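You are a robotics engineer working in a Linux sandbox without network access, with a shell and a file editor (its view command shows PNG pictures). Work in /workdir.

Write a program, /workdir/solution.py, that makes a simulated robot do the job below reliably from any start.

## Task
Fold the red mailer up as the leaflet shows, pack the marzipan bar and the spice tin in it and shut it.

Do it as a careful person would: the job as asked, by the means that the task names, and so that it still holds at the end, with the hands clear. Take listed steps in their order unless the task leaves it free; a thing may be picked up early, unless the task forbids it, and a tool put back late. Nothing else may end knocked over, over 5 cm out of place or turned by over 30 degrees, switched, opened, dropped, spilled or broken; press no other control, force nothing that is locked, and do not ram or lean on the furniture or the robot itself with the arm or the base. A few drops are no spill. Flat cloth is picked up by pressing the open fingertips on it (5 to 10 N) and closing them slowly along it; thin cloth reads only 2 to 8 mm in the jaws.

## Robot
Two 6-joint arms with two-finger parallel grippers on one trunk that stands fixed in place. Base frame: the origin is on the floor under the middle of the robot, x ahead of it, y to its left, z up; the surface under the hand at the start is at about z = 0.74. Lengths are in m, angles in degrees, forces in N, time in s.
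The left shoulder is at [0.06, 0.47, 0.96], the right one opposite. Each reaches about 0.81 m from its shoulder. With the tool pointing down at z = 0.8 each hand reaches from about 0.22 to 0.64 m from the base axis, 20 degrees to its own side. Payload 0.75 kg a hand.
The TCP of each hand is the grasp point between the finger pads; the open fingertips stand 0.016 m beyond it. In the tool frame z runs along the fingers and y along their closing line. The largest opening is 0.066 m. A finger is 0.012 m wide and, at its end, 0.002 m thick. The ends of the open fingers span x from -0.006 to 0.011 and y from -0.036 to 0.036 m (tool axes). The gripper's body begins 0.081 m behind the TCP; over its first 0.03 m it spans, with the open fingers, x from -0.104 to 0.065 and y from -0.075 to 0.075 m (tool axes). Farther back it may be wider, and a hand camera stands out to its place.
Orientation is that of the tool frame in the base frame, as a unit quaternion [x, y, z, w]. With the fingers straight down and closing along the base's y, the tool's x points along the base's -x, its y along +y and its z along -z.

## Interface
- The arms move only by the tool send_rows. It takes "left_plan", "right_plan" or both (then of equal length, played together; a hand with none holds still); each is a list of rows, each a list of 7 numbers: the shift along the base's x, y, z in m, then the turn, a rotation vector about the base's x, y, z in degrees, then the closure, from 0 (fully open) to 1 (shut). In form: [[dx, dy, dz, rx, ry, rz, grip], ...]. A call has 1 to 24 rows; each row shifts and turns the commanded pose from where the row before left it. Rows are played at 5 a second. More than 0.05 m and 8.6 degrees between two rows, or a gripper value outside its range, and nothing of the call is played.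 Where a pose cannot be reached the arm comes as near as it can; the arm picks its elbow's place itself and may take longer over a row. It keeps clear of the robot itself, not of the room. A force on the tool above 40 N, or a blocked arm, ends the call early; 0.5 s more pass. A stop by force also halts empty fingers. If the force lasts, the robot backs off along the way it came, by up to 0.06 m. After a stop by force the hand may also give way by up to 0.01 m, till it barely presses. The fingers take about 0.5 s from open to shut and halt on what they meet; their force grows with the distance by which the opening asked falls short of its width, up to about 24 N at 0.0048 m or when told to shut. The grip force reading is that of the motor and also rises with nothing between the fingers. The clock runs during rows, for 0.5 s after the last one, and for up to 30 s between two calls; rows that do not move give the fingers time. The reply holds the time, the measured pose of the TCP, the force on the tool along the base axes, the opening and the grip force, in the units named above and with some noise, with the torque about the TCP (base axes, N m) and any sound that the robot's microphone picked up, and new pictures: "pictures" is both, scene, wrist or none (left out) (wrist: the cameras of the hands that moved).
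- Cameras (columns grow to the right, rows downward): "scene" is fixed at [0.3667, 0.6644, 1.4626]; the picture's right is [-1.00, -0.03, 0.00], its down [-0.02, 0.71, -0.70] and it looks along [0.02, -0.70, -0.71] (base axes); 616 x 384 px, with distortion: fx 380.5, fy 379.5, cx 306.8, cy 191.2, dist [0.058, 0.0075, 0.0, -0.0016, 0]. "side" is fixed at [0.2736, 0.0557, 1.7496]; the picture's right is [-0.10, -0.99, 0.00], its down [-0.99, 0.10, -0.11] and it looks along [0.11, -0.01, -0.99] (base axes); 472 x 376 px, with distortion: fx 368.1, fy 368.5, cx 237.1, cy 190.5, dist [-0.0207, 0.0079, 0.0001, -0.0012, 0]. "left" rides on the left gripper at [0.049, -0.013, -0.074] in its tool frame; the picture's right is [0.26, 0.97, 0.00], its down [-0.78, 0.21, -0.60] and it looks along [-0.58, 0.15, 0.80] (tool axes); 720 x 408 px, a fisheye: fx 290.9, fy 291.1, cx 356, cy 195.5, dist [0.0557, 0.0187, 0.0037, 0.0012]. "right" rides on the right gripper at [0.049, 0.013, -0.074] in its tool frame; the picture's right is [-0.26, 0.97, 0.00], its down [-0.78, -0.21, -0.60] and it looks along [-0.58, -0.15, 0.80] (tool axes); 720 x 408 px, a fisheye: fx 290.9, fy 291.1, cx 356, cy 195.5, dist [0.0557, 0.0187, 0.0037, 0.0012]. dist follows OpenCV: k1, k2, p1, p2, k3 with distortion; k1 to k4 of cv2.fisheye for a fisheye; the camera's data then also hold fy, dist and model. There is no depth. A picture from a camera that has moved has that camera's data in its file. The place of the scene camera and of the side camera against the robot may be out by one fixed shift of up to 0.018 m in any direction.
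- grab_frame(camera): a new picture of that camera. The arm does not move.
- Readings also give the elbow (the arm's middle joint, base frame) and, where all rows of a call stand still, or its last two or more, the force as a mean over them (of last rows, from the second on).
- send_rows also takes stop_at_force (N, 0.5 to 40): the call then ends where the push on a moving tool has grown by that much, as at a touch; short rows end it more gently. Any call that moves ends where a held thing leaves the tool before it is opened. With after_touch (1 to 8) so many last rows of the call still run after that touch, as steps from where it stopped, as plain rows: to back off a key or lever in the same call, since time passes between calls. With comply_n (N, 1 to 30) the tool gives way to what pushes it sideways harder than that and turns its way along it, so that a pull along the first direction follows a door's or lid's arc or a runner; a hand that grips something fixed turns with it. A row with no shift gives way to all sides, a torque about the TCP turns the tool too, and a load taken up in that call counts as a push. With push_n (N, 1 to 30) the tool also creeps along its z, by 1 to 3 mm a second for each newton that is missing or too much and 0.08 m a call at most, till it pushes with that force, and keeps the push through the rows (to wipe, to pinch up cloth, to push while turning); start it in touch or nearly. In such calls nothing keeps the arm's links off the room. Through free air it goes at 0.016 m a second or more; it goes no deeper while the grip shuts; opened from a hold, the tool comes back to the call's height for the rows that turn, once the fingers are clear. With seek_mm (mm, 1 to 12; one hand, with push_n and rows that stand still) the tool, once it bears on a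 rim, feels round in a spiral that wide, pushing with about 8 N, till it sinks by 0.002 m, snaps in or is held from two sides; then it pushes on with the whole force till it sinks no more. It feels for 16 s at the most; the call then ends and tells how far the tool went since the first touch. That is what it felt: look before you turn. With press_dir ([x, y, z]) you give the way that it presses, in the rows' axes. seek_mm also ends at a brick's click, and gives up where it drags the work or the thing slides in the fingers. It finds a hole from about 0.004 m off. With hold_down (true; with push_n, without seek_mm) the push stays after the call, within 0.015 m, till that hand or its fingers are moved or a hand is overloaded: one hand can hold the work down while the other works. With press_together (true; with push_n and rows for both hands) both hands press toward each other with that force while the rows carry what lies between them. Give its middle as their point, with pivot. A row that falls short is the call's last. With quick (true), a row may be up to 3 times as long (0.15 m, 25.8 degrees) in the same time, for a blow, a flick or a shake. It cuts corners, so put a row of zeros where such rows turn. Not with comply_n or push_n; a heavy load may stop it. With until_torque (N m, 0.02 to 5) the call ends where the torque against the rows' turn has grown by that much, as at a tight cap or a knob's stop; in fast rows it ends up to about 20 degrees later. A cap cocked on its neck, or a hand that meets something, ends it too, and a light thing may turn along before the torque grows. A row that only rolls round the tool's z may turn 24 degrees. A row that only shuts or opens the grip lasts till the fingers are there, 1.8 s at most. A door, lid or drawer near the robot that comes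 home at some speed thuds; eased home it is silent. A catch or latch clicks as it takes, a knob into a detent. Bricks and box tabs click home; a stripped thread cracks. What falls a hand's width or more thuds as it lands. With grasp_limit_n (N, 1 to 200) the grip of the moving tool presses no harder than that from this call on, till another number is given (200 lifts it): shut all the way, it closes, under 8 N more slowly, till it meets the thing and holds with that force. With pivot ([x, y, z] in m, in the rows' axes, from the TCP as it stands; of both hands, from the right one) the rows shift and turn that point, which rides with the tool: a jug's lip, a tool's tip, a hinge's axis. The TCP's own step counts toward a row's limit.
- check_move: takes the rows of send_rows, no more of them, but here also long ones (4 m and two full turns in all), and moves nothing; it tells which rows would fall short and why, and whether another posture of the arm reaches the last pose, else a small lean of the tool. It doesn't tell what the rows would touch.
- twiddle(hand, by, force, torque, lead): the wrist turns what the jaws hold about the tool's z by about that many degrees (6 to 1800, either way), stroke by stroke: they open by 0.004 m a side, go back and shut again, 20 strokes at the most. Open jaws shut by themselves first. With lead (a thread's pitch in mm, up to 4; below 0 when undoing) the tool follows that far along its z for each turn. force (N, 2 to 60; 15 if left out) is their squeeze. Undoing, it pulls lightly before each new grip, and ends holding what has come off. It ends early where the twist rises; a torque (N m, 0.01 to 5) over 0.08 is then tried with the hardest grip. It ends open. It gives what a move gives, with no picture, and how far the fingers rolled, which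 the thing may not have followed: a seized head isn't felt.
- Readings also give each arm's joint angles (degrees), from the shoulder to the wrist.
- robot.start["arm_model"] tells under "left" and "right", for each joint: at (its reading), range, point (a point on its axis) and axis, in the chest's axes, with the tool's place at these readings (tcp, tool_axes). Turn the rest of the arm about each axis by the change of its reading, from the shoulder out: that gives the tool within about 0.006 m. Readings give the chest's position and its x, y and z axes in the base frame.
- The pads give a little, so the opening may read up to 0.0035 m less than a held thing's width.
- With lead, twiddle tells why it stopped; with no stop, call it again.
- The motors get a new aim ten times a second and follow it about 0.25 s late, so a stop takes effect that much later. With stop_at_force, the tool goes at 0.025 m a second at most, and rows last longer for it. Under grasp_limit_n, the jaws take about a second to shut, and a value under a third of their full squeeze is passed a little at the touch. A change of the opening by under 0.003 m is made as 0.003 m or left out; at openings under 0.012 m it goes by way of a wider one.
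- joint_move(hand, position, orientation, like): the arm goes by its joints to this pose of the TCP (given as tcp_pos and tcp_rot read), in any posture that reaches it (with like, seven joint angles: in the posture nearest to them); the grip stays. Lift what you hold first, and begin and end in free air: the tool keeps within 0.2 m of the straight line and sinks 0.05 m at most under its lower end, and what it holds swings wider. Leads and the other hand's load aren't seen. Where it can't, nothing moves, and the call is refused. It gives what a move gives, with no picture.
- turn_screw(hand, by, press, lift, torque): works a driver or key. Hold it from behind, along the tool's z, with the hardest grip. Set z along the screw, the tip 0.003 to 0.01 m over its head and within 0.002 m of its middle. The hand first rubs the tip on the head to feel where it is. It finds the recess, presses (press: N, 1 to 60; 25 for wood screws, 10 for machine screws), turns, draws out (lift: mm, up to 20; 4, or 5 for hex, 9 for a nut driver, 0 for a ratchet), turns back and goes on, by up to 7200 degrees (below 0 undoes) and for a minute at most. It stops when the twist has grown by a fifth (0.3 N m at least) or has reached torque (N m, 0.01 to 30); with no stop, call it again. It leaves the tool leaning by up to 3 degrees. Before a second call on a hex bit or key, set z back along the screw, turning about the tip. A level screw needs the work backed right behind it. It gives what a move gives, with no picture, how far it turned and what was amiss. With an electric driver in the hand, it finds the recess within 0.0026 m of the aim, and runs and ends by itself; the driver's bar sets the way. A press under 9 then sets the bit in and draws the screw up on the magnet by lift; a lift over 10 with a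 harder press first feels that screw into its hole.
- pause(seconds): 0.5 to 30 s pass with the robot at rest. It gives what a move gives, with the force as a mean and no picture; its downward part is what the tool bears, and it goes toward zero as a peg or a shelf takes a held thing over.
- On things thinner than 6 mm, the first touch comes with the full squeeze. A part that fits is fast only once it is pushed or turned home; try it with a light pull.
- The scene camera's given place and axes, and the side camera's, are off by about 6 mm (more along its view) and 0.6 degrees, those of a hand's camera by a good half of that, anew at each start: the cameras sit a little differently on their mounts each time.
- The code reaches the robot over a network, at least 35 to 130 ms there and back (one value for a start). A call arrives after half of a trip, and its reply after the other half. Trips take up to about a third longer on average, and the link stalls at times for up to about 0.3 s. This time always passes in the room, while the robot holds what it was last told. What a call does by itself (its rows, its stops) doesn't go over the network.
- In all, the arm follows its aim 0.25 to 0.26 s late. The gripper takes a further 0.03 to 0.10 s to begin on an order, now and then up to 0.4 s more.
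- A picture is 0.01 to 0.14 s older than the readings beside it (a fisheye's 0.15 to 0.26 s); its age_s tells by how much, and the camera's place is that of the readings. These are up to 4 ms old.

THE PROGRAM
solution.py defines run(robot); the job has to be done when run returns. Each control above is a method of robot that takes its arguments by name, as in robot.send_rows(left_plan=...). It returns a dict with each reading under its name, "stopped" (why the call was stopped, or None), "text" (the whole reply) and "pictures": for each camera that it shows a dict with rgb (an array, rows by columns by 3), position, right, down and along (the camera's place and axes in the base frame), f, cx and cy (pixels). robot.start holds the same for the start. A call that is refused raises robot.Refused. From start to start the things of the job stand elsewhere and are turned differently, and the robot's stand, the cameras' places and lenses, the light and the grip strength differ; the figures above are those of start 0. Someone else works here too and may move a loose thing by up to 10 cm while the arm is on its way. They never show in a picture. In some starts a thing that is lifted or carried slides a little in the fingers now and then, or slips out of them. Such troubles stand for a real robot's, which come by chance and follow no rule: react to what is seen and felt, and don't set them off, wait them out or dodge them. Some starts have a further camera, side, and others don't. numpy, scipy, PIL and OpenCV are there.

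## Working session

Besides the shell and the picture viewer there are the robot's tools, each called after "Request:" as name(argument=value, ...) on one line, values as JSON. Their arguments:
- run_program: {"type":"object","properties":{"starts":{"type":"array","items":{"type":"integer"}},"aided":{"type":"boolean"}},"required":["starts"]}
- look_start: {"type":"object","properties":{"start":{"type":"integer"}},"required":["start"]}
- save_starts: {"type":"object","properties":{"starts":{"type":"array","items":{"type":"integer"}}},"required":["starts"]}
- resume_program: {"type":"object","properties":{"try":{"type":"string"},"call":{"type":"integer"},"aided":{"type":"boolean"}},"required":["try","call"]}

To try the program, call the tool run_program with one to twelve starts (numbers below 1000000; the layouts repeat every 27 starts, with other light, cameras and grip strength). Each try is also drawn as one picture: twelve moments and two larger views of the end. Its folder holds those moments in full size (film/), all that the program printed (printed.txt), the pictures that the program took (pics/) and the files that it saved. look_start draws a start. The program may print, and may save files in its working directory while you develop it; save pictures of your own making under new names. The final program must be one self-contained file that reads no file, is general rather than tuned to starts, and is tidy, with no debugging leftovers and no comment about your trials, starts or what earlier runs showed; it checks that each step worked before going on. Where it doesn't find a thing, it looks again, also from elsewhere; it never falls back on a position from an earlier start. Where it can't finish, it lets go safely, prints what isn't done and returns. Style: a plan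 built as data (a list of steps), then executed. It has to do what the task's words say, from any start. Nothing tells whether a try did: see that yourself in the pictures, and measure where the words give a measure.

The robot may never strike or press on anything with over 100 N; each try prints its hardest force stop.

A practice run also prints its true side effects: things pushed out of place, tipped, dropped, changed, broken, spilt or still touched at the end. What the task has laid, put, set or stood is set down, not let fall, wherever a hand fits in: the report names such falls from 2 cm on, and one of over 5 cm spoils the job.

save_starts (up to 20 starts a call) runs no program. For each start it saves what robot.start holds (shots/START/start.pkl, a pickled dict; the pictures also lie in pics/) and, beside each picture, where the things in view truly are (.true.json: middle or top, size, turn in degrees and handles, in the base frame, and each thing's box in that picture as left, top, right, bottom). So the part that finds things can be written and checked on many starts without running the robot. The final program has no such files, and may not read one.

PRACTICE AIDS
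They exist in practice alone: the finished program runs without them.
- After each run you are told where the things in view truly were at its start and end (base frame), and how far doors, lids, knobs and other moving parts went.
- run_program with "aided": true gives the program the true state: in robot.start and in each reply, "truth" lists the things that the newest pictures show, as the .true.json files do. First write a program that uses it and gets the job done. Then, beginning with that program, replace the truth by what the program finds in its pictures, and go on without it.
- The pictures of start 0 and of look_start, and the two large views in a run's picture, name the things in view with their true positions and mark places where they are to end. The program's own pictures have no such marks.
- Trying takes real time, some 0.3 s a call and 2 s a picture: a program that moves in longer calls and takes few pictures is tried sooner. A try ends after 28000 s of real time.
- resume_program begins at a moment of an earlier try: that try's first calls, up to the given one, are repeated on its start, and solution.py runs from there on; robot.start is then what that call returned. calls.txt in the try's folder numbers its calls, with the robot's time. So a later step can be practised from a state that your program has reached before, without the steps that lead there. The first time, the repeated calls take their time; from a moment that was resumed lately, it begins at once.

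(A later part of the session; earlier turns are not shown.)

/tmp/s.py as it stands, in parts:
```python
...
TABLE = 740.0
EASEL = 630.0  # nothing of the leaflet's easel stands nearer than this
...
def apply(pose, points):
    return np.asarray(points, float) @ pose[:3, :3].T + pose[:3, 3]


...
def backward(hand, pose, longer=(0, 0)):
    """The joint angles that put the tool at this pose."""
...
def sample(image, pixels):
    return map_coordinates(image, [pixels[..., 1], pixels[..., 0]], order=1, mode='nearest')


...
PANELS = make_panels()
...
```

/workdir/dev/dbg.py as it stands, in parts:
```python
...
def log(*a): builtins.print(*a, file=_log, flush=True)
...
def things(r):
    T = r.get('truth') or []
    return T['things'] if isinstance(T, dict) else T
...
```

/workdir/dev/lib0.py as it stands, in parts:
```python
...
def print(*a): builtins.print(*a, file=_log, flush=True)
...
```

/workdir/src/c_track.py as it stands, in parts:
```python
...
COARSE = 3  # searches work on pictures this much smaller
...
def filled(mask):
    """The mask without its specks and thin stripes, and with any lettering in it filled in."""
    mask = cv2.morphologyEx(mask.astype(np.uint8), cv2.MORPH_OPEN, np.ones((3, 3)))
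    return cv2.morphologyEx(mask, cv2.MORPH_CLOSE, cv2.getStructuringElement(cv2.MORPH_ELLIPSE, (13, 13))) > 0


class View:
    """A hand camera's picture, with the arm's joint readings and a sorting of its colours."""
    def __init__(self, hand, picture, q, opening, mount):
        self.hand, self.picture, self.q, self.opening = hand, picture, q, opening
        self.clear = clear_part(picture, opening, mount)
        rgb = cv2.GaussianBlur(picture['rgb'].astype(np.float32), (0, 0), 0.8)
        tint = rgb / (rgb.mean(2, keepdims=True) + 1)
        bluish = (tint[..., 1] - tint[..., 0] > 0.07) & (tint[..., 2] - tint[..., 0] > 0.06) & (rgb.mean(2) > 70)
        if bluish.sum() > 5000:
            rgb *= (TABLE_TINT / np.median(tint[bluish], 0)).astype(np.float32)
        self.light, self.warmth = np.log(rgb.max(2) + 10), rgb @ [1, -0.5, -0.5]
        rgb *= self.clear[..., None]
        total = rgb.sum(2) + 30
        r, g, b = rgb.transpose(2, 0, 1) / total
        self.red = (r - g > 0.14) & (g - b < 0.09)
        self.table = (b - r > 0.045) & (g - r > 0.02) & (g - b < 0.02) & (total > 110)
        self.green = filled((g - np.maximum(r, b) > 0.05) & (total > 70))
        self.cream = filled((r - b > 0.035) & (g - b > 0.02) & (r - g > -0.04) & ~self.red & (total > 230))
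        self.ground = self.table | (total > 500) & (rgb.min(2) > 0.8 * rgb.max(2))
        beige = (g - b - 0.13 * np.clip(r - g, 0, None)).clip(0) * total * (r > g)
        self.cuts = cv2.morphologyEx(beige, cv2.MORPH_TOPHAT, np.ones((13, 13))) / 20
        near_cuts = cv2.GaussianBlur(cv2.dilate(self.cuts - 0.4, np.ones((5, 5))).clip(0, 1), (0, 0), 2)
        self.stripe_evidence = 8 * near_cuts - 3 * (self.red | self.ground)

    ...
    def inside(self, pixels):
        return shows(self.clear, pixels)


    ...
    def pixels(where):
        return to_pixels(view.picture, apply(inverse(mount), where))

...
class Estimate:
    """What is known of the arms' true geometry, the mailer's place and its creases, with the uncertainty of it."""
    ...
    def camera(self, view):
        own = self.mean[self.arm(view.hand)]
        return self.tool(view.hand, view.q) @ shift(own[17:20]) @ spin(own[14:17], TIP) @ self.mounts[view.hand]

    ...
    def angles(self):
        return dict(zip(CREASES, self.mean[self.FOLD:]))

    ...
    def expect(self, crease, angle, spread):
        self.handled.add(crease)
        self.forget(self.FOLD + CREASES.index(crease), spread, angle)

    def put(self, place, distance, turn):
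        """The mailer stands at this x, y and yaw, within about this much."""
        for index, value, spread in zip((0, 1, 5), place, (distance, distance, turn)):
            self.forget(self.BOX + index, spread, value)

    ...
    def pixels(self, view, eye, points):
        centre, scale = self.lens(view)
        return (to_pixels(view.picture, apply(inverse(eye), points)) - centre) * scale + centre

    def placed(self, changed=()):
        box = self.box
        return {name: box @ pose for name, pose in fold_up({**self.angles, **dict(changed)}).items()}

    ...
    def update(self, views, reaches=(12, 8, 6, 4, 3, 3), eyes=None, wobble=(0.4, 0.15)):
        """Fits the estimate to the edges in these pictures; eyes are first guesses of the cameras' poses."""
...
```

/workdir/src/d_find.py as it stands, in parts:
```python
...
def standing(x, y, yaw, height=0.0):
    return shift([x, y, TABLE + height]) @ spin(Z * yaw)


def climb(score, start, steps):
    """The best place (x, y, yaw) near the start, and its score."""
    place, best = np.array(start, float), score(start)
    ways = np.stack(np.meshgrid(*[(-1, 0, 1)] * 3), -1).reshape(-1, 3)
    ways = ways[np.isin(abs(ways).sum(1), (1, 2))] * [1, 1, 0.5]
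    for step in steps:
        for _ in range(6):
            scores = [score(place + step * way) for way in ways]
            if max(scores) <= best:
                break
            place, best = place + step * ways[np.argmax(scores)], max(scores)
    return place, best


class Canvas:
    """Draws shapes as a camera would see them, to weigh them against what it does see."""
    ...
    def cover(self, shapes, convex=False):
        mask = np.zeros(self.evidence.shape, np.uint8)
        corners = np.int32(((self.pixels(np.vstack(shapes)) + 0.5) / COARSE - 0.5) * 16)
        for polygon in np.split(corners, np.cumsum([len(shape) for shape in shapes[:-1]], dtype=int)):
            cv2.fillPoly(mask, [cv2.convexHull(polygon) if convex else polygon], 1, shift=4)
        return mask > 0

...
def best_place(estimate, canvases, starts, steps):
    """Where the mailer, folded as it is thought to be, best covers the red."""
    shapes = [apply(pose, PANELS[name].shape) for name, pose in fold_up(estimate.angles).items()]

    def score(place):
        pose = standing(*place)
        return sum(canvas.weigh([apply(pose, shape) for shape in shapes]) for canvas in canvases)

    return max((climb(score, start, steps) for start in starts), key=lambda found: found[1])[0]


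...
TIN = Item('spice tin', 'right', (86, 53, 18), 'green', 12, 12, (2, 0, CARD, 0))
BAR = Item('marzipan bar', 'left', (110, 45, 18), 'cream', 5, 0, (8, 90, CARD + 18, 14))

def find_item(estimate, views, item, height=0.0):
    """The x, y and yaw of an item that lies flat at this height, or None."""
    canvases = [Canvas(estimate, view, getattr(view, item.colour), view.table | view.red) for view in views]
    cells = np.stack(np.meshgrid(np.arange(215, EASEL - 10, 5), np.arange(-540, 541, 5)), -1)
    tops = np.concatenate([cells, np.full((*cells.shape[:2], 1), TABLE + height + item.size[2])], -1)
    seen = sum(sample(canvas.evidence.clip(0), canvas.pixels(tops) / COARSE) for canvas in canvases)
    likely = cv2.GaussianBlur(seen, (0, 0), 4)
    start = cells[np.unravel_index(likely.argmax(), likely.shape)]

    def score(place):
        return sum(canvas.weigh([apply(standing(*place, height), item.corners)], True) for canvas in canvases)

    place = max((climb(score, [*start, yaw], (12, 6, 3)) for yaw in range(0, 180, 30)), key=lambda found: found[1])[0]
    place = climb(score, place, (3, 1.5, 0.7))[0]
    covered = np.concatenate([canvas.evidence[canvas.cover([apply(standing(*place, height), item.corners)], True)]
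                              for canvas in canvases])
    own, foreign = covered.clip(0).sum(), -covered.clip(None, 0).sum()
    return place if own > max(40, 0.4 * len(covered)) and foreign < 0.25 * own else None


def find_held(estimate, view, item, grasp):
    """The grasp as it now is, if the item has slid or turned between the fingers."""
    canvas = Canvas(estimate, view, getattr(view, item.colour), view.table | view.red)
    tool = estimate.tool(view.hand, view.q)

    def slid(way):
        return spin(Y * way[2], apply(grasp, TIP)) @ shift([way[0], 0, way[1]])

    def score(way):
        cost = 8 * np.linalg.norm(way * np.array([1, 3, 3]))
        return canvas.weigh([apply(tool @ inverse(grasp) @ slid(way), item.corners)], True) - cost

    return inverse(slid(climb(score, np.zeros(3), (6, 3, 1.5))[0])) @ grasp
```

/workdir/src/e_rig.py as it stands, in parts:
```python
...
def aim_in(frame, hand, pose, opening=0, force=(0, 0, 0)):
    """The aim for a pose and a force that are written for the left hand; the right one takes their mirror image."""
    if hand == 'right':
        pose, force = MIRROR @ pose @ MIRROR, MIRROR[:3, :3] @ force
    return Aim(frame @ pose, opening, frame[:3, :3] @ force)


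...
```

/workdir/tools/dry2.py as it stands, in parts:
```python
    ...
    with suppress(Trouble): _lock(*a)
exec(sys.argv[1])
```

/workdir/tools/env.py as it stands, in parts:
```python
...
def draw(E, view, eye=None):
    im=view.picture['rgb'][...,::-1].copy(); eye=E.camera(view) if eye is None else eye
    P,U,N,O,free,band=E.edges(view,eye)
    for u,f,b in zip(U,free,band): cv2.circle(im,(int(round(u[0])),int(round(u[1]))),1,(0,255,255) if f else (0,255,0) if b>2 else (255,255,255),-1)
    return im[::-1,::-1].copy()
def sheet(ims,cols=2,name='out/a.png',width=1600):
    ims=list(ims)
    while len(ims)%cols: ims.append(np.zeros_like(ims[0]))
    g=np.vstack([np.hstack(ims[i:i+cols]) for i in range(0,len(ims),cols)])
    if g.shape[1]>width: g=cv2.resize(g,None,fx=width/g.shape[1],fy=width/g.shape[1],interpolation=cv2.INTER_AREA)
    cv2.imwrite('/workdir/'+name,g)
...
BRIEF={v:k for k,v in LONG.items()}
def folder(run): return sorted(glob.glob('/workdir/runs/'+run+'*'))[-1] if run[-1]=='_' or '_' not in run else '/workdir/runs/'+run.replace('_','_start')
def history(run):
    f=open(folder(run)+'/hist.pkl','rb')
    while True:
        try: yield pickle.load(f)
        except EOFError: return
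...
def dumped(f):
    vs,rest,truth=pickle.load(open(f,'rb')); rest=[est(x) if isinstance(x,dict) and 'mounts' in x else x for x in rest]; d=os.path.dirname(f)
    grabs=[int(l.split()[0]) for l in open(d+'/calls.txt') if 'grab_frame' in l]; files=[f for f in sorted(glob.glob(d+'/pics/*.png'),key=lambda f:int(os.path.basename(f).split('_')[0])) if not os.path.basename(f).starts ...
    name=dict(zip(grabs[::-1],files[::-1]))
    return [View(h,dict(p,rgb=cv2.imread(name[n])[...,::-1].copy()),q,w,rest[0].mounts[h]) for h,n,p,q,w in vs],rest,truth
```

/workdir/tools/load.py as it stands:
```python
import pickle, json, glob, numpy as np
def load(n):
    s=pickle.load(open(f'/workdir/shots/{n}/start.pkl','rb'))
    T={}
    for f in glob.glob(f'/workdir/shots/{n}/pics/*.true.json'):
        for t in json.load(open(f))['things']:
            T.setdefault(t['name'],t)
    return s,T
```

```bash
cd /workdir; for s in 17 18; do echo == $s; cut -c1-200 runs/055_start$s/log.txt | grep -v 'spice\|renew [12] '; done; echo; grep item runs/055_start1[34]/log.txt | grep marzi | cut -c14-100 | head -8
```

```text
== 17
STEP 0 find the blank call 2 t 1.7
  cal [(176, 0), (197, 0), (156, 2), (241, 5), (186, 3), (193, 6), (113, 0), (130, 4)] place [336.2 21.3 -28.5] err [-1.8 -0.7 -0.5] t0 
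    held 28 w 52.5 [3.0 0.0 5.0] [0.0 0.0 0.0] err [-1.9 0.3 -2.9] 0
STEP 2 set the marzipan bar aside call 33 t 57.3
    item 36 marzi [301.0 322.0 -22.5] err [-1.0 -1.0 -0.5] 
    item 38 marzi [298.9 321.3 -22.5] err [-3.1 -1.7 -0.5] 
    item 43 marzi [297.2 322.1 -22.1] err [-4.8 -0.9 -0.2] 
    held 49 w 44.7 [4.5 0.0 5.0] [0.0 0.0 0.0] err [-1.3 -0.7 0.0] 1
    item 54 marzi [300.0 375.5 89.6] err [-2.0 -0.5 0.6] 
STEP 3 raise the back wall call 54 t 90.8
    approach 57 57 13
  survey 70 place [350.5 3.5 2.8] err [-1.5 -0.5 -0.2] t0 
  survey 114 place [352.8 7.1 2.9] err [-1.2 -0.9 -0.1] t0 B=51/? lid=0/? Lw=14/11
STEP 4 fold the back wall up call 114 t 188.9
    approach 117 112 58
  survey 133 place [477.7 -3.4 16.1] err [-1.3 -1.4 0.1] t0 
    approach 137 67 17
    fit True 302 28 [479.2 -0.7 16.6]
  survey 173 place [479.2 -0.7 16.6] err [-1.8 -0.7 -0.4] t0 B=37/? lid=-1/? Lbe=0/-14 Rbe=0/-14
  AMISS ['the back stands at 37 degrees']
STEP 4 fold the back wall up call 173 t 295.2
    approach 177 58 40
    fit True 299 27 [481.0 1.8 16.6]
  survey 214 place [481.0 1.8 16.6] err [-2.0 -1.2 -0.4] t0 B=33/? lid=-0/? Lbe=-0/-18 Rbe=0/-18
  AMISS ['the back stands at 33 degrees']
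STEP 4 fold the back wall up call 214 t 376.5
    approach 218 46 43
  survey 255 place [481.6 2.4 17.0] err [-1.4 -1.6 -0.0] t0 B=90/? lid=0/? Lbe=-0/-22 Rbe=0/-22
STEP 5 fold the front wall up call 255 t 458.2
    approach 259 111 41
    fit False 127 167 [485.1 11.0 15.4]
    fit True 300 33 [499.0 15.7 11.7]
  survey 284 place [499.0 15.7 11.7] err [-1.0 -0.3 -0.3] t0 F=2/? B=25/? Lfe=1/0 Lbe=-0/-17 Rfe=0/0 Rbe=0/-17
  AMISS ['the front stands at 2 degrees']
STEP 5 fold the front wall up call 284 t 530.8
    approach 287 76 85
    fit True 298 29 [498.8 14.3 11.6]
  survey 292 place [498.8 14.3 11.6] err [-1.2 -1.7 -0.4] t0 F=2/? B=26/? Lfe=1/0 Lbe=-1/-17 Rfe=-0/0 Rbe=0/-17
  AMISS ['the mailer is not where it was']
STEP 5 fold the front wall up call 292 t 542.5
    approach 295 75 82
  survey 300 place [499.0 14.6 11.6] err [-1.0 -1.4 -0.4] t0 F=2/? B=32/? Lfe=1/0 Lbe=-1/-17 Rfe=0/0 Rbe=0/-17
  AMISS ['the mailer is not where it was']
STEP 5 fold the front wall up call 300 t 553.1
    approach 303 77 82
  survey 308 place [498.9 14.8 11.6] err [-1.1 -1.2 -0.4] t0 F=2/? B=32/? Lfe=1/0 Lbe=-1/-17 Rfe=-0/0 Rbe=0/-17
  AMISS ['the mailer is not where it was']
STEP 5 fold the front wall up call 308 t 563.5
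    approach 311 80 80
    fit True 304 32 [479.7 0.1 16.4]
  survey 320 place [479.7 0.1 16.4] err [-1.3 -0.9 0.4] t0 Lbe=-0/-17 Rbe=0/-17
    approach 324 2 92
    fit True 271 27 [526.0 28.0 -5.9]
  survey 330 place [526.0 28.0 -5.9] err [-2.0 -0.0 0.1] t0 F=2/0 B=32/? Lfe=1/0 Rfe=-0/0 Rbe=0/-17
  AMISS ['the mailer is not where it was']
END 330 602.4 (528,28,742 y-6 t0) Lt=0.6 Lw=16.2 Rbe=-16.8 Rt=0.8
== 18
STEP 0 find the blank call 2 t 1.7
  cal [(162, 1), (189, 3), (172, 3), (231, 3), (135, 2), (156, 6), (108, 0), (126, 1)] place [306.4 17.0 -20.6] err [3.4 -0.0 -0.6] t0 
    held 29 w 53.0 [4.5 0.0 6.5] [0.0 -0.7 0.0] err [-0.8 2.8 -3.0] 0
STEP 2 set the marzipan bar aside call 34 t 56.0
    item 37 marzi [466.5 364.3 29.6] err [6.5 -0.7 -0.3] 
    item 39 marzi [466.0 364.8 29.6] err [6.0 -0.2 -0.4] 
    item 44 marzi None err  
  survey 49 place [305.8 16.8 -20.8] err [2.8 -0.2 -0.8] t0 
  AMISS ['the marzipan bar is not where it was']
STEP 2 set the marzipan bar aside call 49 t 82.7
    item 52 marzi [465.0 361.3 29.6] err [5.0 -3.7 -0.4] 
    item 54 marzi [467.5 365.2 31.1] err [7.5 0.2 1.2] 
    item 59 marzi None err  
  survey 65 place [305.8 16.7 -20.8] err [2.8 -0.3 -0.8] t0 
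  AMISS ['the marzipan bar is not where it was']
STEP 2 set the marzipan bar aside call 65 t 112.1
    item 68 marzi [466.5 362.0 27.8] err [6.5 -3.0 -2.2] 
    item 70 marzi [466.7 364.8 30.8] err [6.7 -0.2 0.8] 
    item 75 marzi [464.7 363.0 210.0] err [4.7 -2.0 0.0] 
    held 81 w 44.9 [0.0 0.0 3.5] [0.0 0.7 0.0] err [5.2 -3.0 -1.8] 1
    item 86 marzi [299.3 378.7 89.7] err [4.3 0.7 -0.3] 
STEP 3 raise the back wall call 86 t 147.5
  survey 102 place [346.1 1.9 4.3] err [3.1 0.9 -0.7] t0 
  survey 146 place [349.5 4.3 4.5] err [3.5 0.3 -0.5] t0 B=52/? lid=-1/? Lw=10/10
STEP 4 fold the back wall up call 146 t 243.7
    approach 149 117 57
    fit True 324 26 [475.9 -1.6 16.0]
  survey 165 place [475.9 -1.6 16.0] err [2.9 -1.6 -0.0] t0 
    approach 169 86 14
  survey 205 place [478.0 0.9 16.1] err [3.0 -2.1 -0.9] t0 B=87/? lid=1/? Lbe=-11/-14 Rbe=-12/-14
STEP 5 fold the front wall up call 205 t 348.7
    approach 209 121 25
    pressed 216 ('l', array([4.9, -0.7, 1.0]))
    fit False 283 57 [488.1 3.0 18.0]
    fit False 82 184 [516.9 13.1 18.7]
    fit False 284 58 [488.1 3.0 18.0]
    fit False 76 182 [516.6 12.7 18.4]
    fit False 516 136 [488.2 3.1 18.0]
    fit False 168 410 [516.8 13.5 19.7]
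    fit False 520 121 [488.2 3.1 18.0]
    fit False 134 332 [515.6 10.8 17.6]
  survey 240 place [487.7 2.0 18.0] err [2.7 -2.0 -0.0] t0 F=85/? B=74/? Lfe=-4/-4 Rfe=-4/-4
STEP 6 fold the right ears in call 240 t 446.0
    fit True 284 23 [435.1 0.1 6.0]
  survey 256 place [435.1 0.1 6.0] err [3.1 -0.9 -0.0] t0 
  survey 268 place [428.7 -2.1 3.4] err [3.7 -1.1 -0.6] t0 
    approach 271 133 18
  survey 301 place [433.4 -6.8 3.3] err [3.4 -0.8 -0.7] t0 F=72/? B=72/? Rfe=102/100 Rbe=92/96
STEP 7 fold the left ears in call 301 t 553.2
    fit True 297 24 [422.9 -1.3 0.9]
  survey 312 place [422.9 -1.3 0.9] err [3.9 -0.3 -0.1] t0 
    fit True 271 24 [425.2 0.5 0.9]
  survey 345 place [425.2 0.5 0.9] err [4.2 -0.5 -0.1] t0 F=69/? B=70/? Lfe=105/101 Lbe=19/96
  AMISS ['the left back ear stands at 19 degrees']
STEP 7 fold the left ears in call 345 t 636.7
    fit True 273 28 [427.4 1.5 0.8]
  survey 366 place [427.4 1.5 0.8] err [4.4 -1.5 -0.2] t0 F=69/? B=70/? Lfe=103/101 Lbe=12/98
  AMISS ['the left back ear stands at 12 degrees']
STEP 7 fold the left ears in call 366 t 679.0
    fit True 275 24 [429.6 3.9 0.7]
  survey 387 place [429.6 3.9 0.7] err [4.6 -1.1 -0.3] t0 F=69/? B=71/? Lfe=104/101 Lbe=99/99
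STEP 8 lift the right side call 387 t 720.9
  survey 398 place [416.7 -0.8 -0.5] err [4.7 -0.8 -0.5] t0 
    fit True 263 24 [421.7 2.5 -0.3]
  survey 421 place [421.7 2.5 -0.3] err [4.7 0.5 -0.3] t0 F=74/? B=70/? Lfe=103/96 Rfe=101/100 Rbe=88/95 Ro=19/22 Rt=15/19 Ri=9/1
STEP 9 bend the right side at its top call 421 t 783.9
    fit True 291 24 [418.8 -3.3 -0.5]
  survey 444 place [418.8 -3.3 -0.5] err [5.8 -0.3 -0.5] t0 F=76/? B=66/? Rfe=81/81 Rbe=88/95 Ro=24/22 Rt=48/61 Ri=12/2
STEP 10 stand both walls upright call 444 t 826.0
    fit False 272 48 [419.8 -6.6 -0.5]
    fit False 272 47 [422.8 -6.2 -0.4]
  survey 460 place [419.6 -6.6 -0.7] err [3.6 -0.6 -0.7] t0 F=85/? B=88/? Rbe=88/95 Ro=0/16 Rt=71/60 Ri=12/1
STEP 11 roll the right side in and lock it call 460 t 872.1
    approach 463 43 74
  survey 468 place [419.8 -6.4 -0.6] err [3.8 -0.4 -0.6] t0 F=85/? B=88/? Rfe=83/81 Rbe=88/95 Ro=1/16 Rt=71/60 Ri=12/1
  AMISS ['the mailer is not where it was']
STEP 11 roll the right side in and lock it call 468 t 887.5
    approach 471 41 70
  survey 476 place [420.0 -6.5 -0.6] err [4.0 -0.5 -0.6] t0 F=85/? B=88/? Rfe=83/81 Rbe=88/95 Ro=0/16 Rt=71/60 Ri=12/1
  AMISS ['the mailer is not where it was']
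STEP 11 roll the right side in and lock it call 476 t 900.6
    approach 479 41 73
  survey 484 place [420.2 -6.5 -0.7] err [4.2 -0.5 -0.7] t0 F=85/? B=87/? Rfe=83/81 Rbe=88/95 Ro=1/16 Rt=71/60 Ri=12/1
  AMISS ['the mailer is not where it was']
STEP 11 roll the right side in and lock it call 484 t 913.8
    approach 487 41 71
  survey 492 place [420.2 -6.4 -0.5] err [4.2 -0.4 -0.5] t0 F=85/? B=87/? Rfe=82/81 Rbe=88/95 Ro=1/16 Rt=71/60 Ri=12/1
  AMISS ['the mailer is not where it was']
STEP 11 roll the right side in and lock it call 492 t 926.9
    approach 495 42 74
  survey 500 place [420.2 -6.4 -0.6] err [4.2 -0.4 -0.6] t0 F=85/? B=87/? Rfe=83/81 Rbe=88/95 Ro=0/16 Rt=71/60 Ri=12/1
  AMISS ['the mailer is not where it was']
END 500 940.0 (416,-6,741 y0 t0) Lbe=99.0 Lfe=96.0 Lt=0.6 Lw=10.0 Rbe=95.2 Rfe=80.8 Ri=1.4 Ro=16.2 Rt=60.4

t13/log.txt:    item 34 marzi [448.5 330.0 0.8] err [-3.5 0.0 2.8] 
t13/log.txt:    item 36 marzi None err  
t13/log.txt:    item 44 marzi [447.0 330.0 -3.0] err [-5.0 0.0 -1.0] 
t13/log.txt:    item 46 marzi None err  
t13/log.txt:    item 54 marzi [446.5 332.0 -0.8] err [-5.5 2.0 1.2] 
t13/log.txt:    item 56 marzi [355.0 325.0 6.8] err [-97.0 -5.0 8.8] 
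t13/log.txt:    item 60 marzi [448.0 321.0 -15.0] err [-4.0 -9.0 -13.0] 
t13/log.txt:    item 64 marzi None err  
```

```bash
cd /workdir; cat > /tmp/a.py <<'E'
exec(open('/workdir/tools/env.py').read())
ims=[]
for r,n in (('17',173),('15',382),('18',345),('18',460)):
    vs,rest,T=dumped('runs/055_start%s/fit_%04d.pkl'%(r,n)); ims+=[draw(rest[1],v) for v in vs]
sheet(ims,2,width=1440)
E
python3 /tmp/a.py
```

```text
(no output)
```

View /workdir/out/a.png

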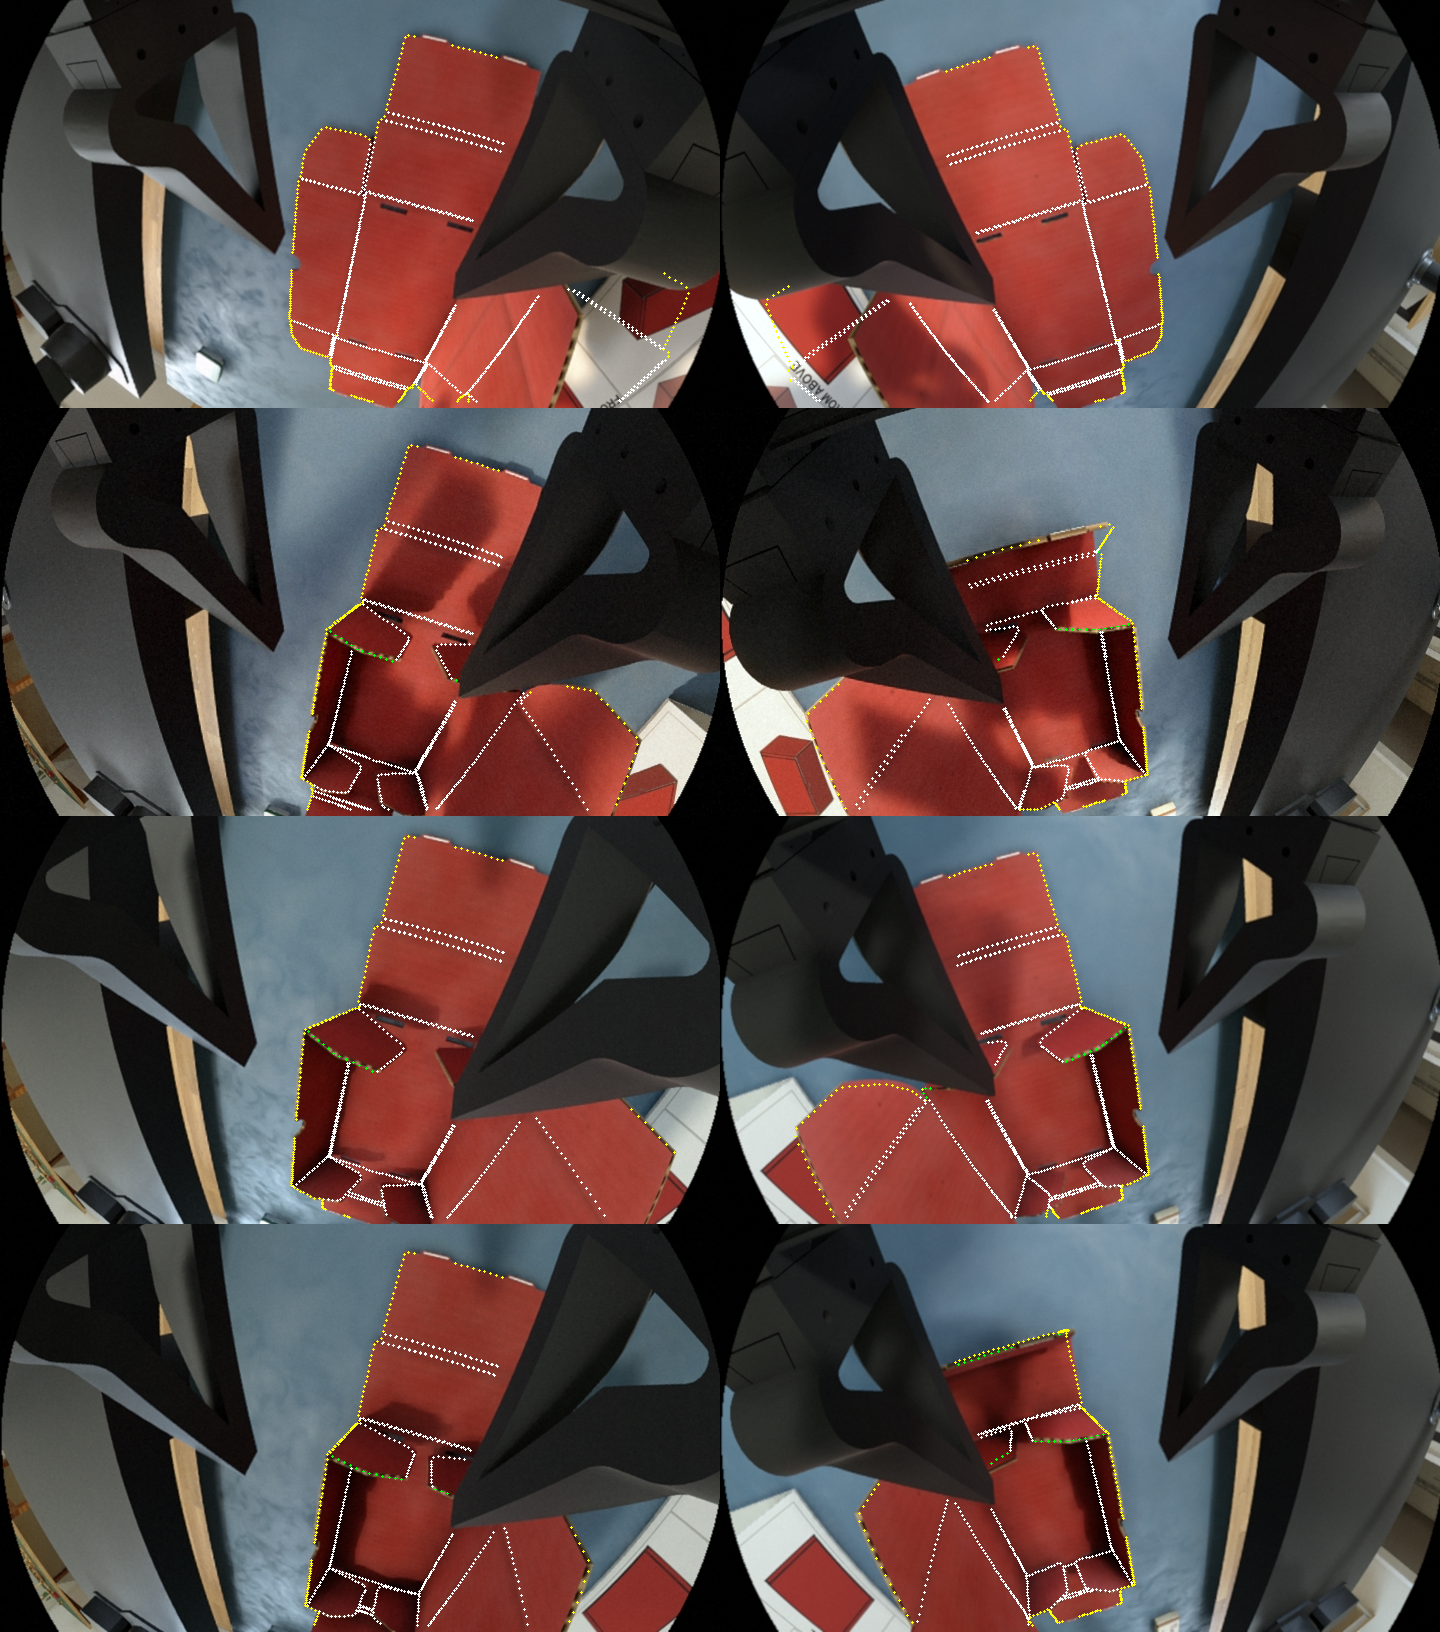

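```bash
cd /workdir; ls runs/055_start18/*fit_02[34]*; cat > /tmp/a.py <<'E'
exec(open('/workdir/tools/env.py').read())
vs,rest,T=dumped('runs/055_start18/fit_0240.pkl'); ims=[draw(rest[1],v) for v in vs]
vs,rest,T=dumped('runs/055_start18/app_0463.pkl'); ims+=[draw(rest[0],v) for v in vs]
sheet(ims,2,width=1300)
E
python3 /tmp/a.py
```

```text
runs/055_start18/fit_0240.pkl
runs/055_start18/nofit_0234.pkl
runs/055_start18/nofit_0237.pkl
```

View /workdir/out/a.png

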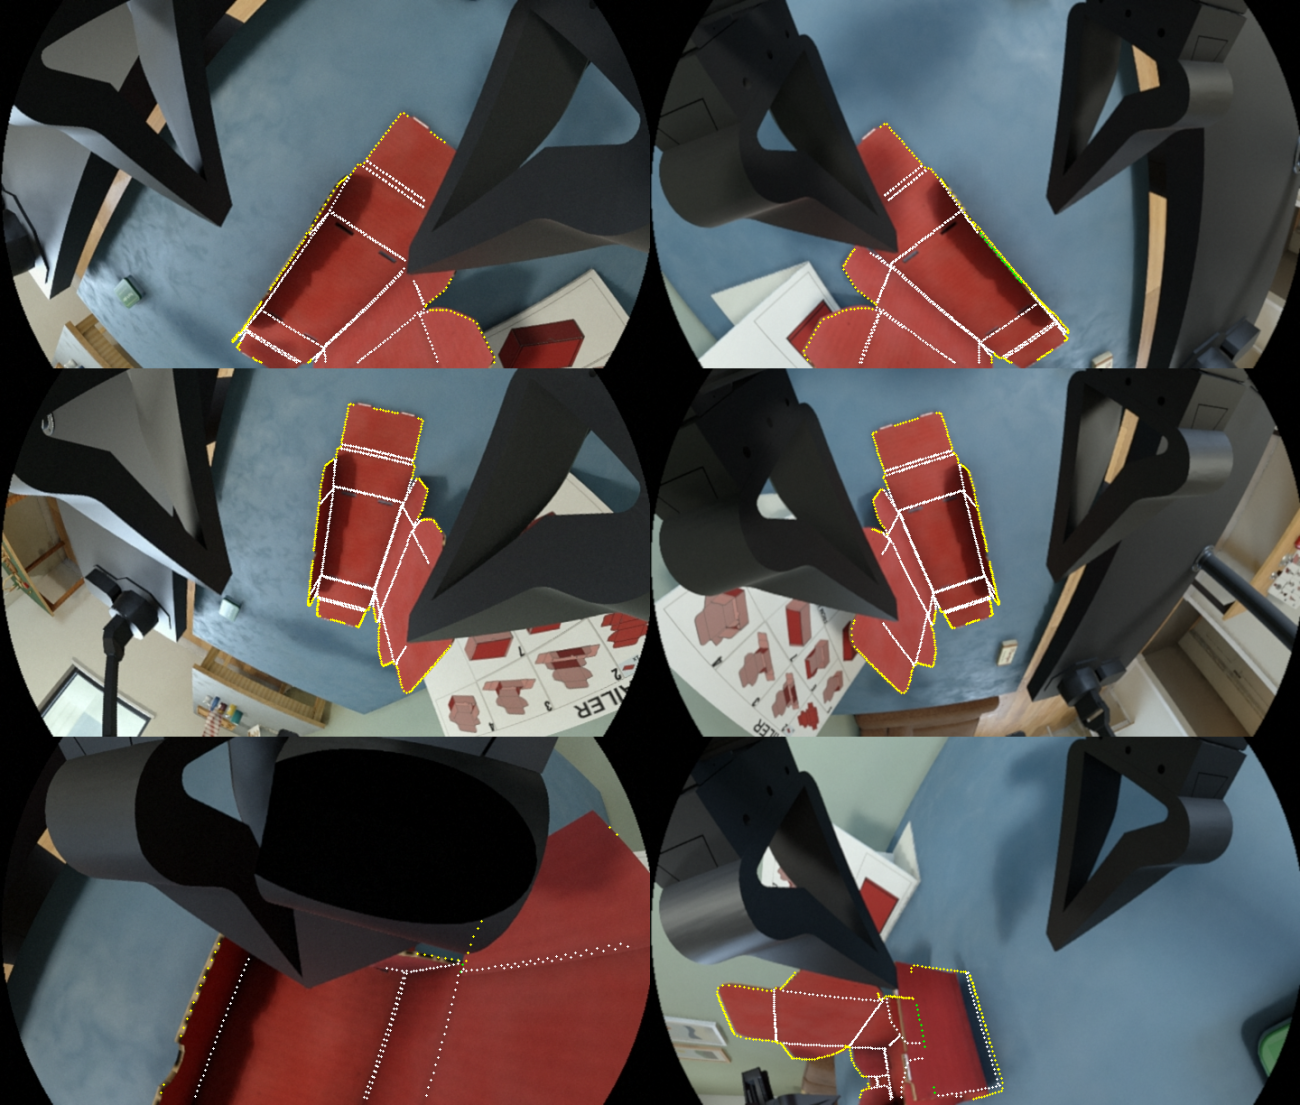

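```bash
cd /workdir; cat > /tmp/a.py <<'E'
exec(open('/workdir/tools/env.py').read())
ims=[]
for r,n in (('13',36),('14',None),('15',57),('18',44)):
    if n is None: n=[int(l.split()[1]) for l in open('runs/055_start14/log.txt') if 'marzi None' in l][0]
    vs,rest,T=dumped('runs/055_start%s/item_%04d.pkl'%(r,n)); v=vs[-1]
    im=v.picture['rgb'][...,::-1].copy(); m=im//3; m[v.cream]=(255,255,255); m[v.table&~v.cream]=(200,80,0); m[v.red]=(0,0,200); ims+=[im,m]
sheet(ims,2,width=1100)
for h in history('055_16'):
    if h[0]==278: print({k:v for k,v in h[7].items() if not k.startswith(('truth','left_j','right_','chest'))})
E
python3 /tmp/a.py
```

```text
{'stopped': None, 'time_s': 491.8, 'left_tcp_pos': [0.3147, 0.1433, 0.7732], 'left_tcp_rot': [0.881, 0.26, 0.094, 0.385], 'left_ft_force': [-1.9, 4.4, 9.4], 'left_torque': [0.32, 0.52, -0.21], 'left_gripper_width': 0.0, 'left_gripper_force': 21.9, 'left_elbow': [0.188, 0.3291, 1.1989], 'left hand out of reach, approached as far as the arm can': "row 6 (row 6: the arm would meet the robot's body; short by 0.012 m and 0.0 degrees)", "left joints allow a turn about the tool's z of": [0.0, -70.0], "right joints allow a turn about the tool's z of": [30.0, -310.0]}
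```

View /workdir/out/a.png

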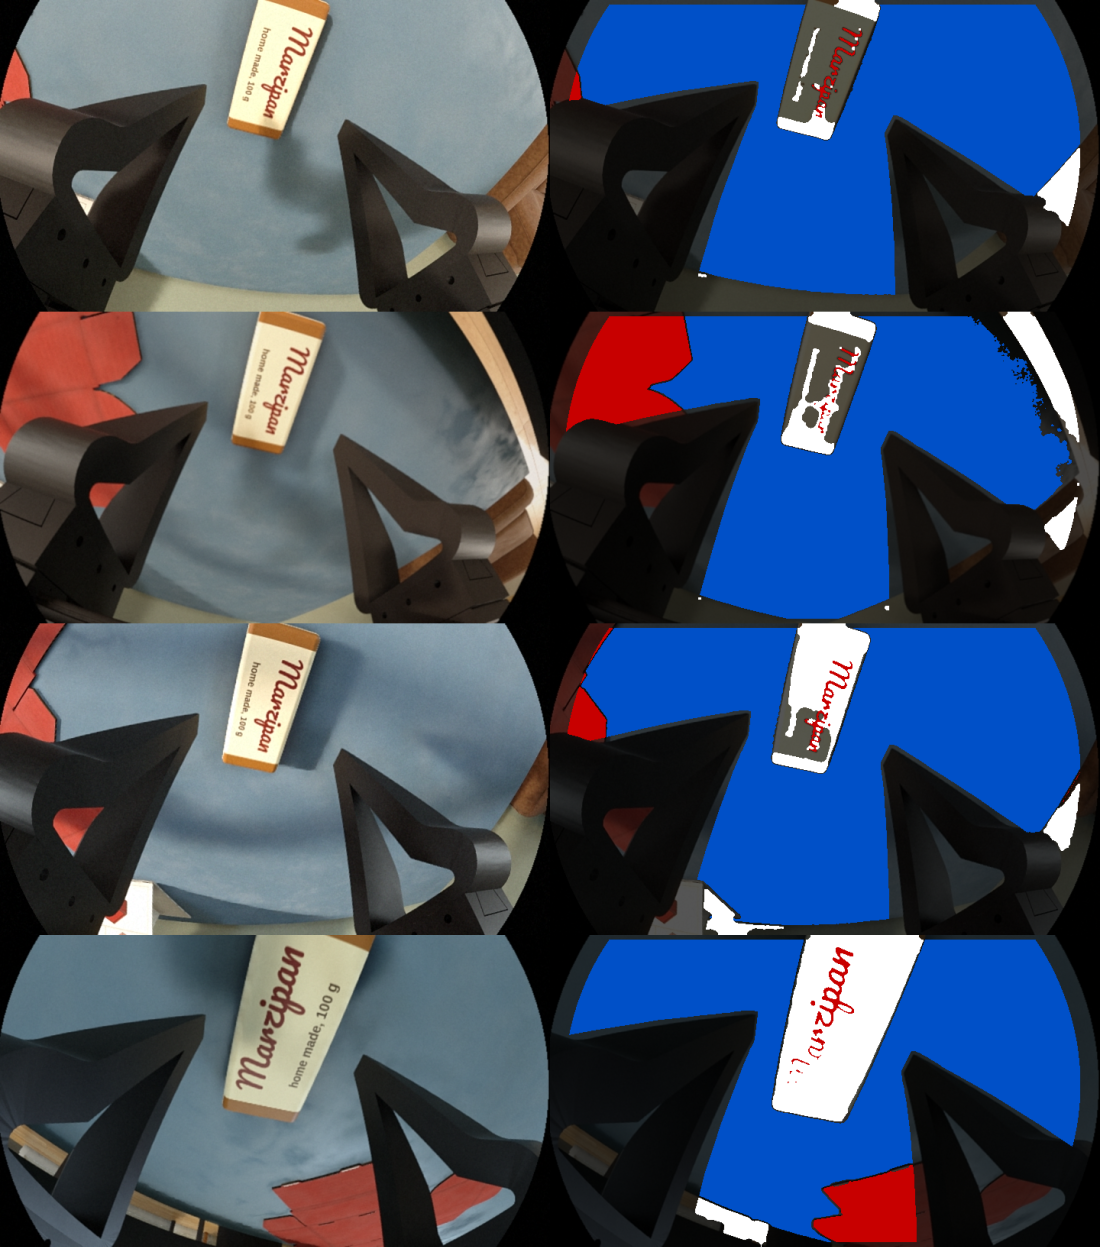

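```bash
cd /workdir; python3 - <<'E'
s=open('src/c_track.py').read()
s=s.replace("""        tint = rgb / (rgb.mean(2, keepdims=True) + 1)
""","""        tint, glaring = rgb / (rgb.mean(2, keepdims=True) + 1), (rgb[..., :2].min(2) > 225) & self.clear
""")
s=s.replace("""        self.cream = filled((r - b > 0.035) & (g - b > 0.02) & (r - g > -0.04) & ~self.red & (total > 230))
""","""        self.cream = filled((r - b > 0.03) & (g - b > 0.015) & (r - g > -0.04) & ~self.red & (total > 230) | glaring)
""")
open('src/c_track.py','w').write(s)
s=open('src/d_find.py').read()
a=s.index('def find_item'); b=s.index('def find_held')
s=s[:a]+'''def find_item(estimate, views, item, height=0.0):
    """The x, y and yaw of an item that lies flat at this height, or None."""
    canvases = [Canvas(estimate, view, getattr(view, item.colour), view.table | view.red) for view in views]
    cells = np.stack(np.meshgrid(np.arange(215, EASEL - 10, 5), np.arange(-560, 561, 5)), -1)
    tops = np.concatenate([cells, np.full((*cells.shape[:2], 1), TABLE + height + item.size[2])], -1)
    seen = sum(sample(canvas.evidence.clip(0), canvas.pixels(tops) / COARSE) * canvas.view.inside(canvas.pixels(tops))
               for canvas in canvases)
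    likely = cv2.GaussianBlur(seen, (0, 0), 4)

    def covered(place):
        shape = apply(standing(*place, height), item.corners)
        return np.concatenate([canvas.evidence[canvas.cover([shape], True)] for canvas in canvases])

    def score(place):
        return covered(place).sum()

    found = []
    while likely.max() > 0.2 and len(found) < 4:
        start = cells[np.unravel_index(likely.argmax(), likely.shape)]
        likely[np.linalg.norm(cells - start, axis=2) < 70] = 0
        found.append(max((climb(score, [*start, yaw], (12, 6, 3)) for yaw in range(0, 180, 30)), key=second))
    for place, _ in sorted(found, key=second, reverse=True):
        place = climb(score, place, (3, 1.5, 0.7))[0]
        evidence = covered(place)
        own, foreign = evidence.clip(0).sum(), -evidence.clip(None, 0).sum()
        if own > max(40, 0.4 * len(evidence)) and foreign < 0.25 * own:
            return place
    return None


'''+s[b:]
s=s.replace("key=lambda found: found[1])[0]","key=second)[0]")
s=s.replace('''def climb(score, start, steps):''','''def second(pair):
    return pair[1]


def climb(score, start, steps):''')
open('src/d_find.py','w').write(s)
E
cat > tools/items.py <<'E'
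# items.py GLOB: find_item on all dumped item pictures
exec(open('/workdir/tools/env.py').read())
for d in sorted(sum((glob.glob('/workdir/runs/'+g+'*') for g in sys.argv[1:]),[])):
    known={}; H=iter(history(d.split('/')[-1].replace('start',''))); n0=-1; out=[]
    for f in sorted(glob.glob(d+'/item_*.pkl')):
        n=int(f[-8:-4])
        for h in H:
            known.update({t['name']:t for t in things(h[7])})
            if h[0]>=n-1: break
        vs,(E,name,height),T=dumped(f); known.update({t['name']:t for t in things({'truth':T})}); t=known[name]; item=TIN if name==TIN.name else BAR
        p=find_item(E,vs,item,height)
        if p is None: out.append('%d%s:NONE'%(n,name[0])); continue
        e=p-[t['centre'][0]*1000,t['centre'][1]*1000,t['yaw']]; e[2]=(e[2]+90)%180-90; out.append('%d%s:%.0f,%.0f,%.0f'%(n,name[0],*e))
    print(d[-11:],' '.join(out),flush=True)
E
time python3 tools/items.py 055_ 052_
```

```text
052_start10 16s:-3,-0,4 18s:-3,0,2 23s:-1,0,-1 32s:-0,1,0 34m:-5,-1,0 36m:-6,0,1 41m:-8,1,2 50m:-4,0,1
052_start11 30s:0,4,-4 32s:-2,4,-2 35s:0,4,0 47s:1,4,1 49m:-4,1,1 51m:-3,2,-0 55m:-2,3,1 67m:-4,-0,0
052_start12 30s:-3,1,-3 32s:-2,2,-2 35s:-0,1,-0 47s:-2,3,-1 49m:-5,-2,-1 51m:-4,-2,0 56m:-14,0,0 68m:-3,-3,1
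052_start13 16s:-2,0,1 18s:-1,1,2 20s:-1,1,0 32s:0,0,1 34m:-5,0,0 36m:-5,-2,0 44m:-4,2,0 46m:-7,0,-1 54m:-2,1,0 56m:-6,0,0 64m:-2,2,-2 66m:-6,-1,-0 74m:-0,1,0 76m:-6,-1,-1
052_start14 16s:2,2,3 18s:5,0,-0 21s:3,0,-0 30s:4,0,-1 32m:-3,-1,1 34m:-2,-2,-1 42m:1,4,-0 44m:-2,-1,1 52m:3,4,-2 54m:-1,-1,0 62m:1,3,-3 64m:-0,-1,1 72m:0,4,-3 74m:-0,-1,1
/052_start9 16s:NONE 18s:2,2,-1 23s:1,2,1 35s:2,2,0 37m:-2,-3,-2 39m:1,1,1 44m:0,1,1 55m:-1,0,-0
055_start13 17s:-2,2,0 19s:0,2,0 22s:-1,2,1 32s:-1,1,-0 34m:-4,1,2 36m:-5,0,1 44m:-6,0,1 46m:-5,-2,-0 54m:-5,1,-1 56m:-7,-1,0 60m:NONE 64m:-5,0,0 72m:-4,0,0 74m:-6,-1,1 82m:-3,1,-1 84m:-6,0,0
055_start14 16s:3,1,2 18s:2,1,-0 21s:1,0,-1 30s:3,2,1 32m:0,-1,2 34m:-0,-2,0 42m:0,-0,0 44m:-2,-2,1 52m:0,-0,2 54m:0,-2,1 62m:2,-1,-1 64m:-0,-1,0 72m:1,-1,-1 74m:-0,-1,2
055_start15 16s:11,5,-1 18s:6,-0,-1 21s:6,1,-1 33s:6,-2,-2 35s:8,-1,0 40s:7,-1,-1 51s:6,-1,-1 55m:8,-1,-2 57m:4,-1,2 60m:6,-2,-2 63m:5,-2,1 66m:6,-2,1 69m:4,-2,-0 74m:6,-2,2 85m:7,-1,1
055_start16 17s:14,8,2 19s:12,8,0 24s:13,8,1 36s:12,7,0 38m:3,8,0 40m:-2,10,1 45m:-8,11,2 56m:-2,8,2 491s:15,6,1 493s:14,7,0 498s:14,8,2 513s:7,12,-0 521m:-1,8,-1 523m:-2,8,1 528m:-2,6,2 543m:6,10,1
055_start17 16s:3,1,1 18s:-4,0,-2 23s:-2,0,-0 33s:-1,-1,1 36m:-2,0,-1 38m:-4,-2,-1 43m:-4,-2,-0 54m:-2,-0,1
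055_start18 17s:2,1,-4 19s:0,0,1 24s:-0,0,3 34s:-1,0,0 37m:6,-1,-0 39m:6,0,-0 44m:3,-2,0 52m:5,-4,-0 54m:8,0,1 59m:9,0,-1 68m:6,-3,-2 70m:8,0,0 75m:6,-0,-0 86m:4,-0,1
real	0m46.256s
user	0m45.145s
sys	0m0.254s
```

```bash
cd /workdir; cat > tools/syn.py <<'E'
# synthetic hand views: syn(hand,lookout,box,angles)
exec(open('/workdir/tools/dry2.py').read().replace('exec(sys.argv[1])',''))
_vs,(_E,_),_T=dumped('/workdir/runs/055_start18/cal_0014.pkl')
def syn(hand,pose,box,angles,scale=.5):
    E=Estimate(_E.mounts); E.put(box,1,1)
    for k,v in angles.items(): E.expect(k,v,1)
    v0=[v for v in _vs if v.hand==hand][0]; v=View(hand,v0.picture,backward(hand,aim_in(E.box,hand,pose).pose),66,E.mounts[hand]); eye=E.camera(v)
    im=np.zeros((408,720,3),np.uint8); im[:]=(140,120,100)
    for n,p in E.placed().items(): cv2.fillPoly(im,[np.int32(E.pixels(v,eye,apply(p,PANELS[n].shape)))],(40,40,190))
    im[~v.clear]//=4; v.picture=dict(v.picture,rgb=im[...,::-1]); print(hand[0],v.q.round(),end=' ')
    return cv2.resize(draw(E,v),None,fx=scale,fy=scale,interpolation=cv2.INTER_AREA)
exec(sys.argv[1])
E
python3 tools/syn.py "
L=[LOW,stance([-5,165,190],-84,30,180),stance([-10,290,110],-120,22,90),stance([10,290,110],-62,22,-90),stance([-50,290,110],-105,25,90)]
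ims=[]
for l in L: ims+=[syn('left',l,FAR,BACK),syn('right',l,CENTRAL,KNEER),syn('right',l,LAST,TUCK)]; print()
sheet(ims,3)
"
```

```text
l [-31.0 29.0 115.0 -121.0 38.0 -35.0] r [25.0 31.0 112.0 96.0 51.0 42.0] r [27.0 28.0 116.0 101.0 49.0 40.0] 
l [-26.0 21.0 114.0 -100.0 36.0 -54.0] r [20.0 25.0 108.0 82.0 52.0 57.0] r [21.0 22.0 112.0 85.0 49.0 55.0] 
l [0.0 42.0 106.0 -67.0 78.0 -122.0] r [1.0 51.0 87.0 54.0 92.0 126.0] r [0.0 48.0 93.0 55.0 89.0 124.0] 
l [-13.0 30.0 139.0 -144.0 59.0 83.0] r [0.0 34.0 126.0 109.0 60.0 -70.0] r [1.0 32.0 131.0 114.0 60.0 -74.0] 
l [-3.0 32.0 126.0 -84.0 65.0 -114.0] r [-2.0 39.0 109.0 63.0 77.0 121.0] r [-2.0 37.0 115.0 65.0 75.0 118.0] 
```

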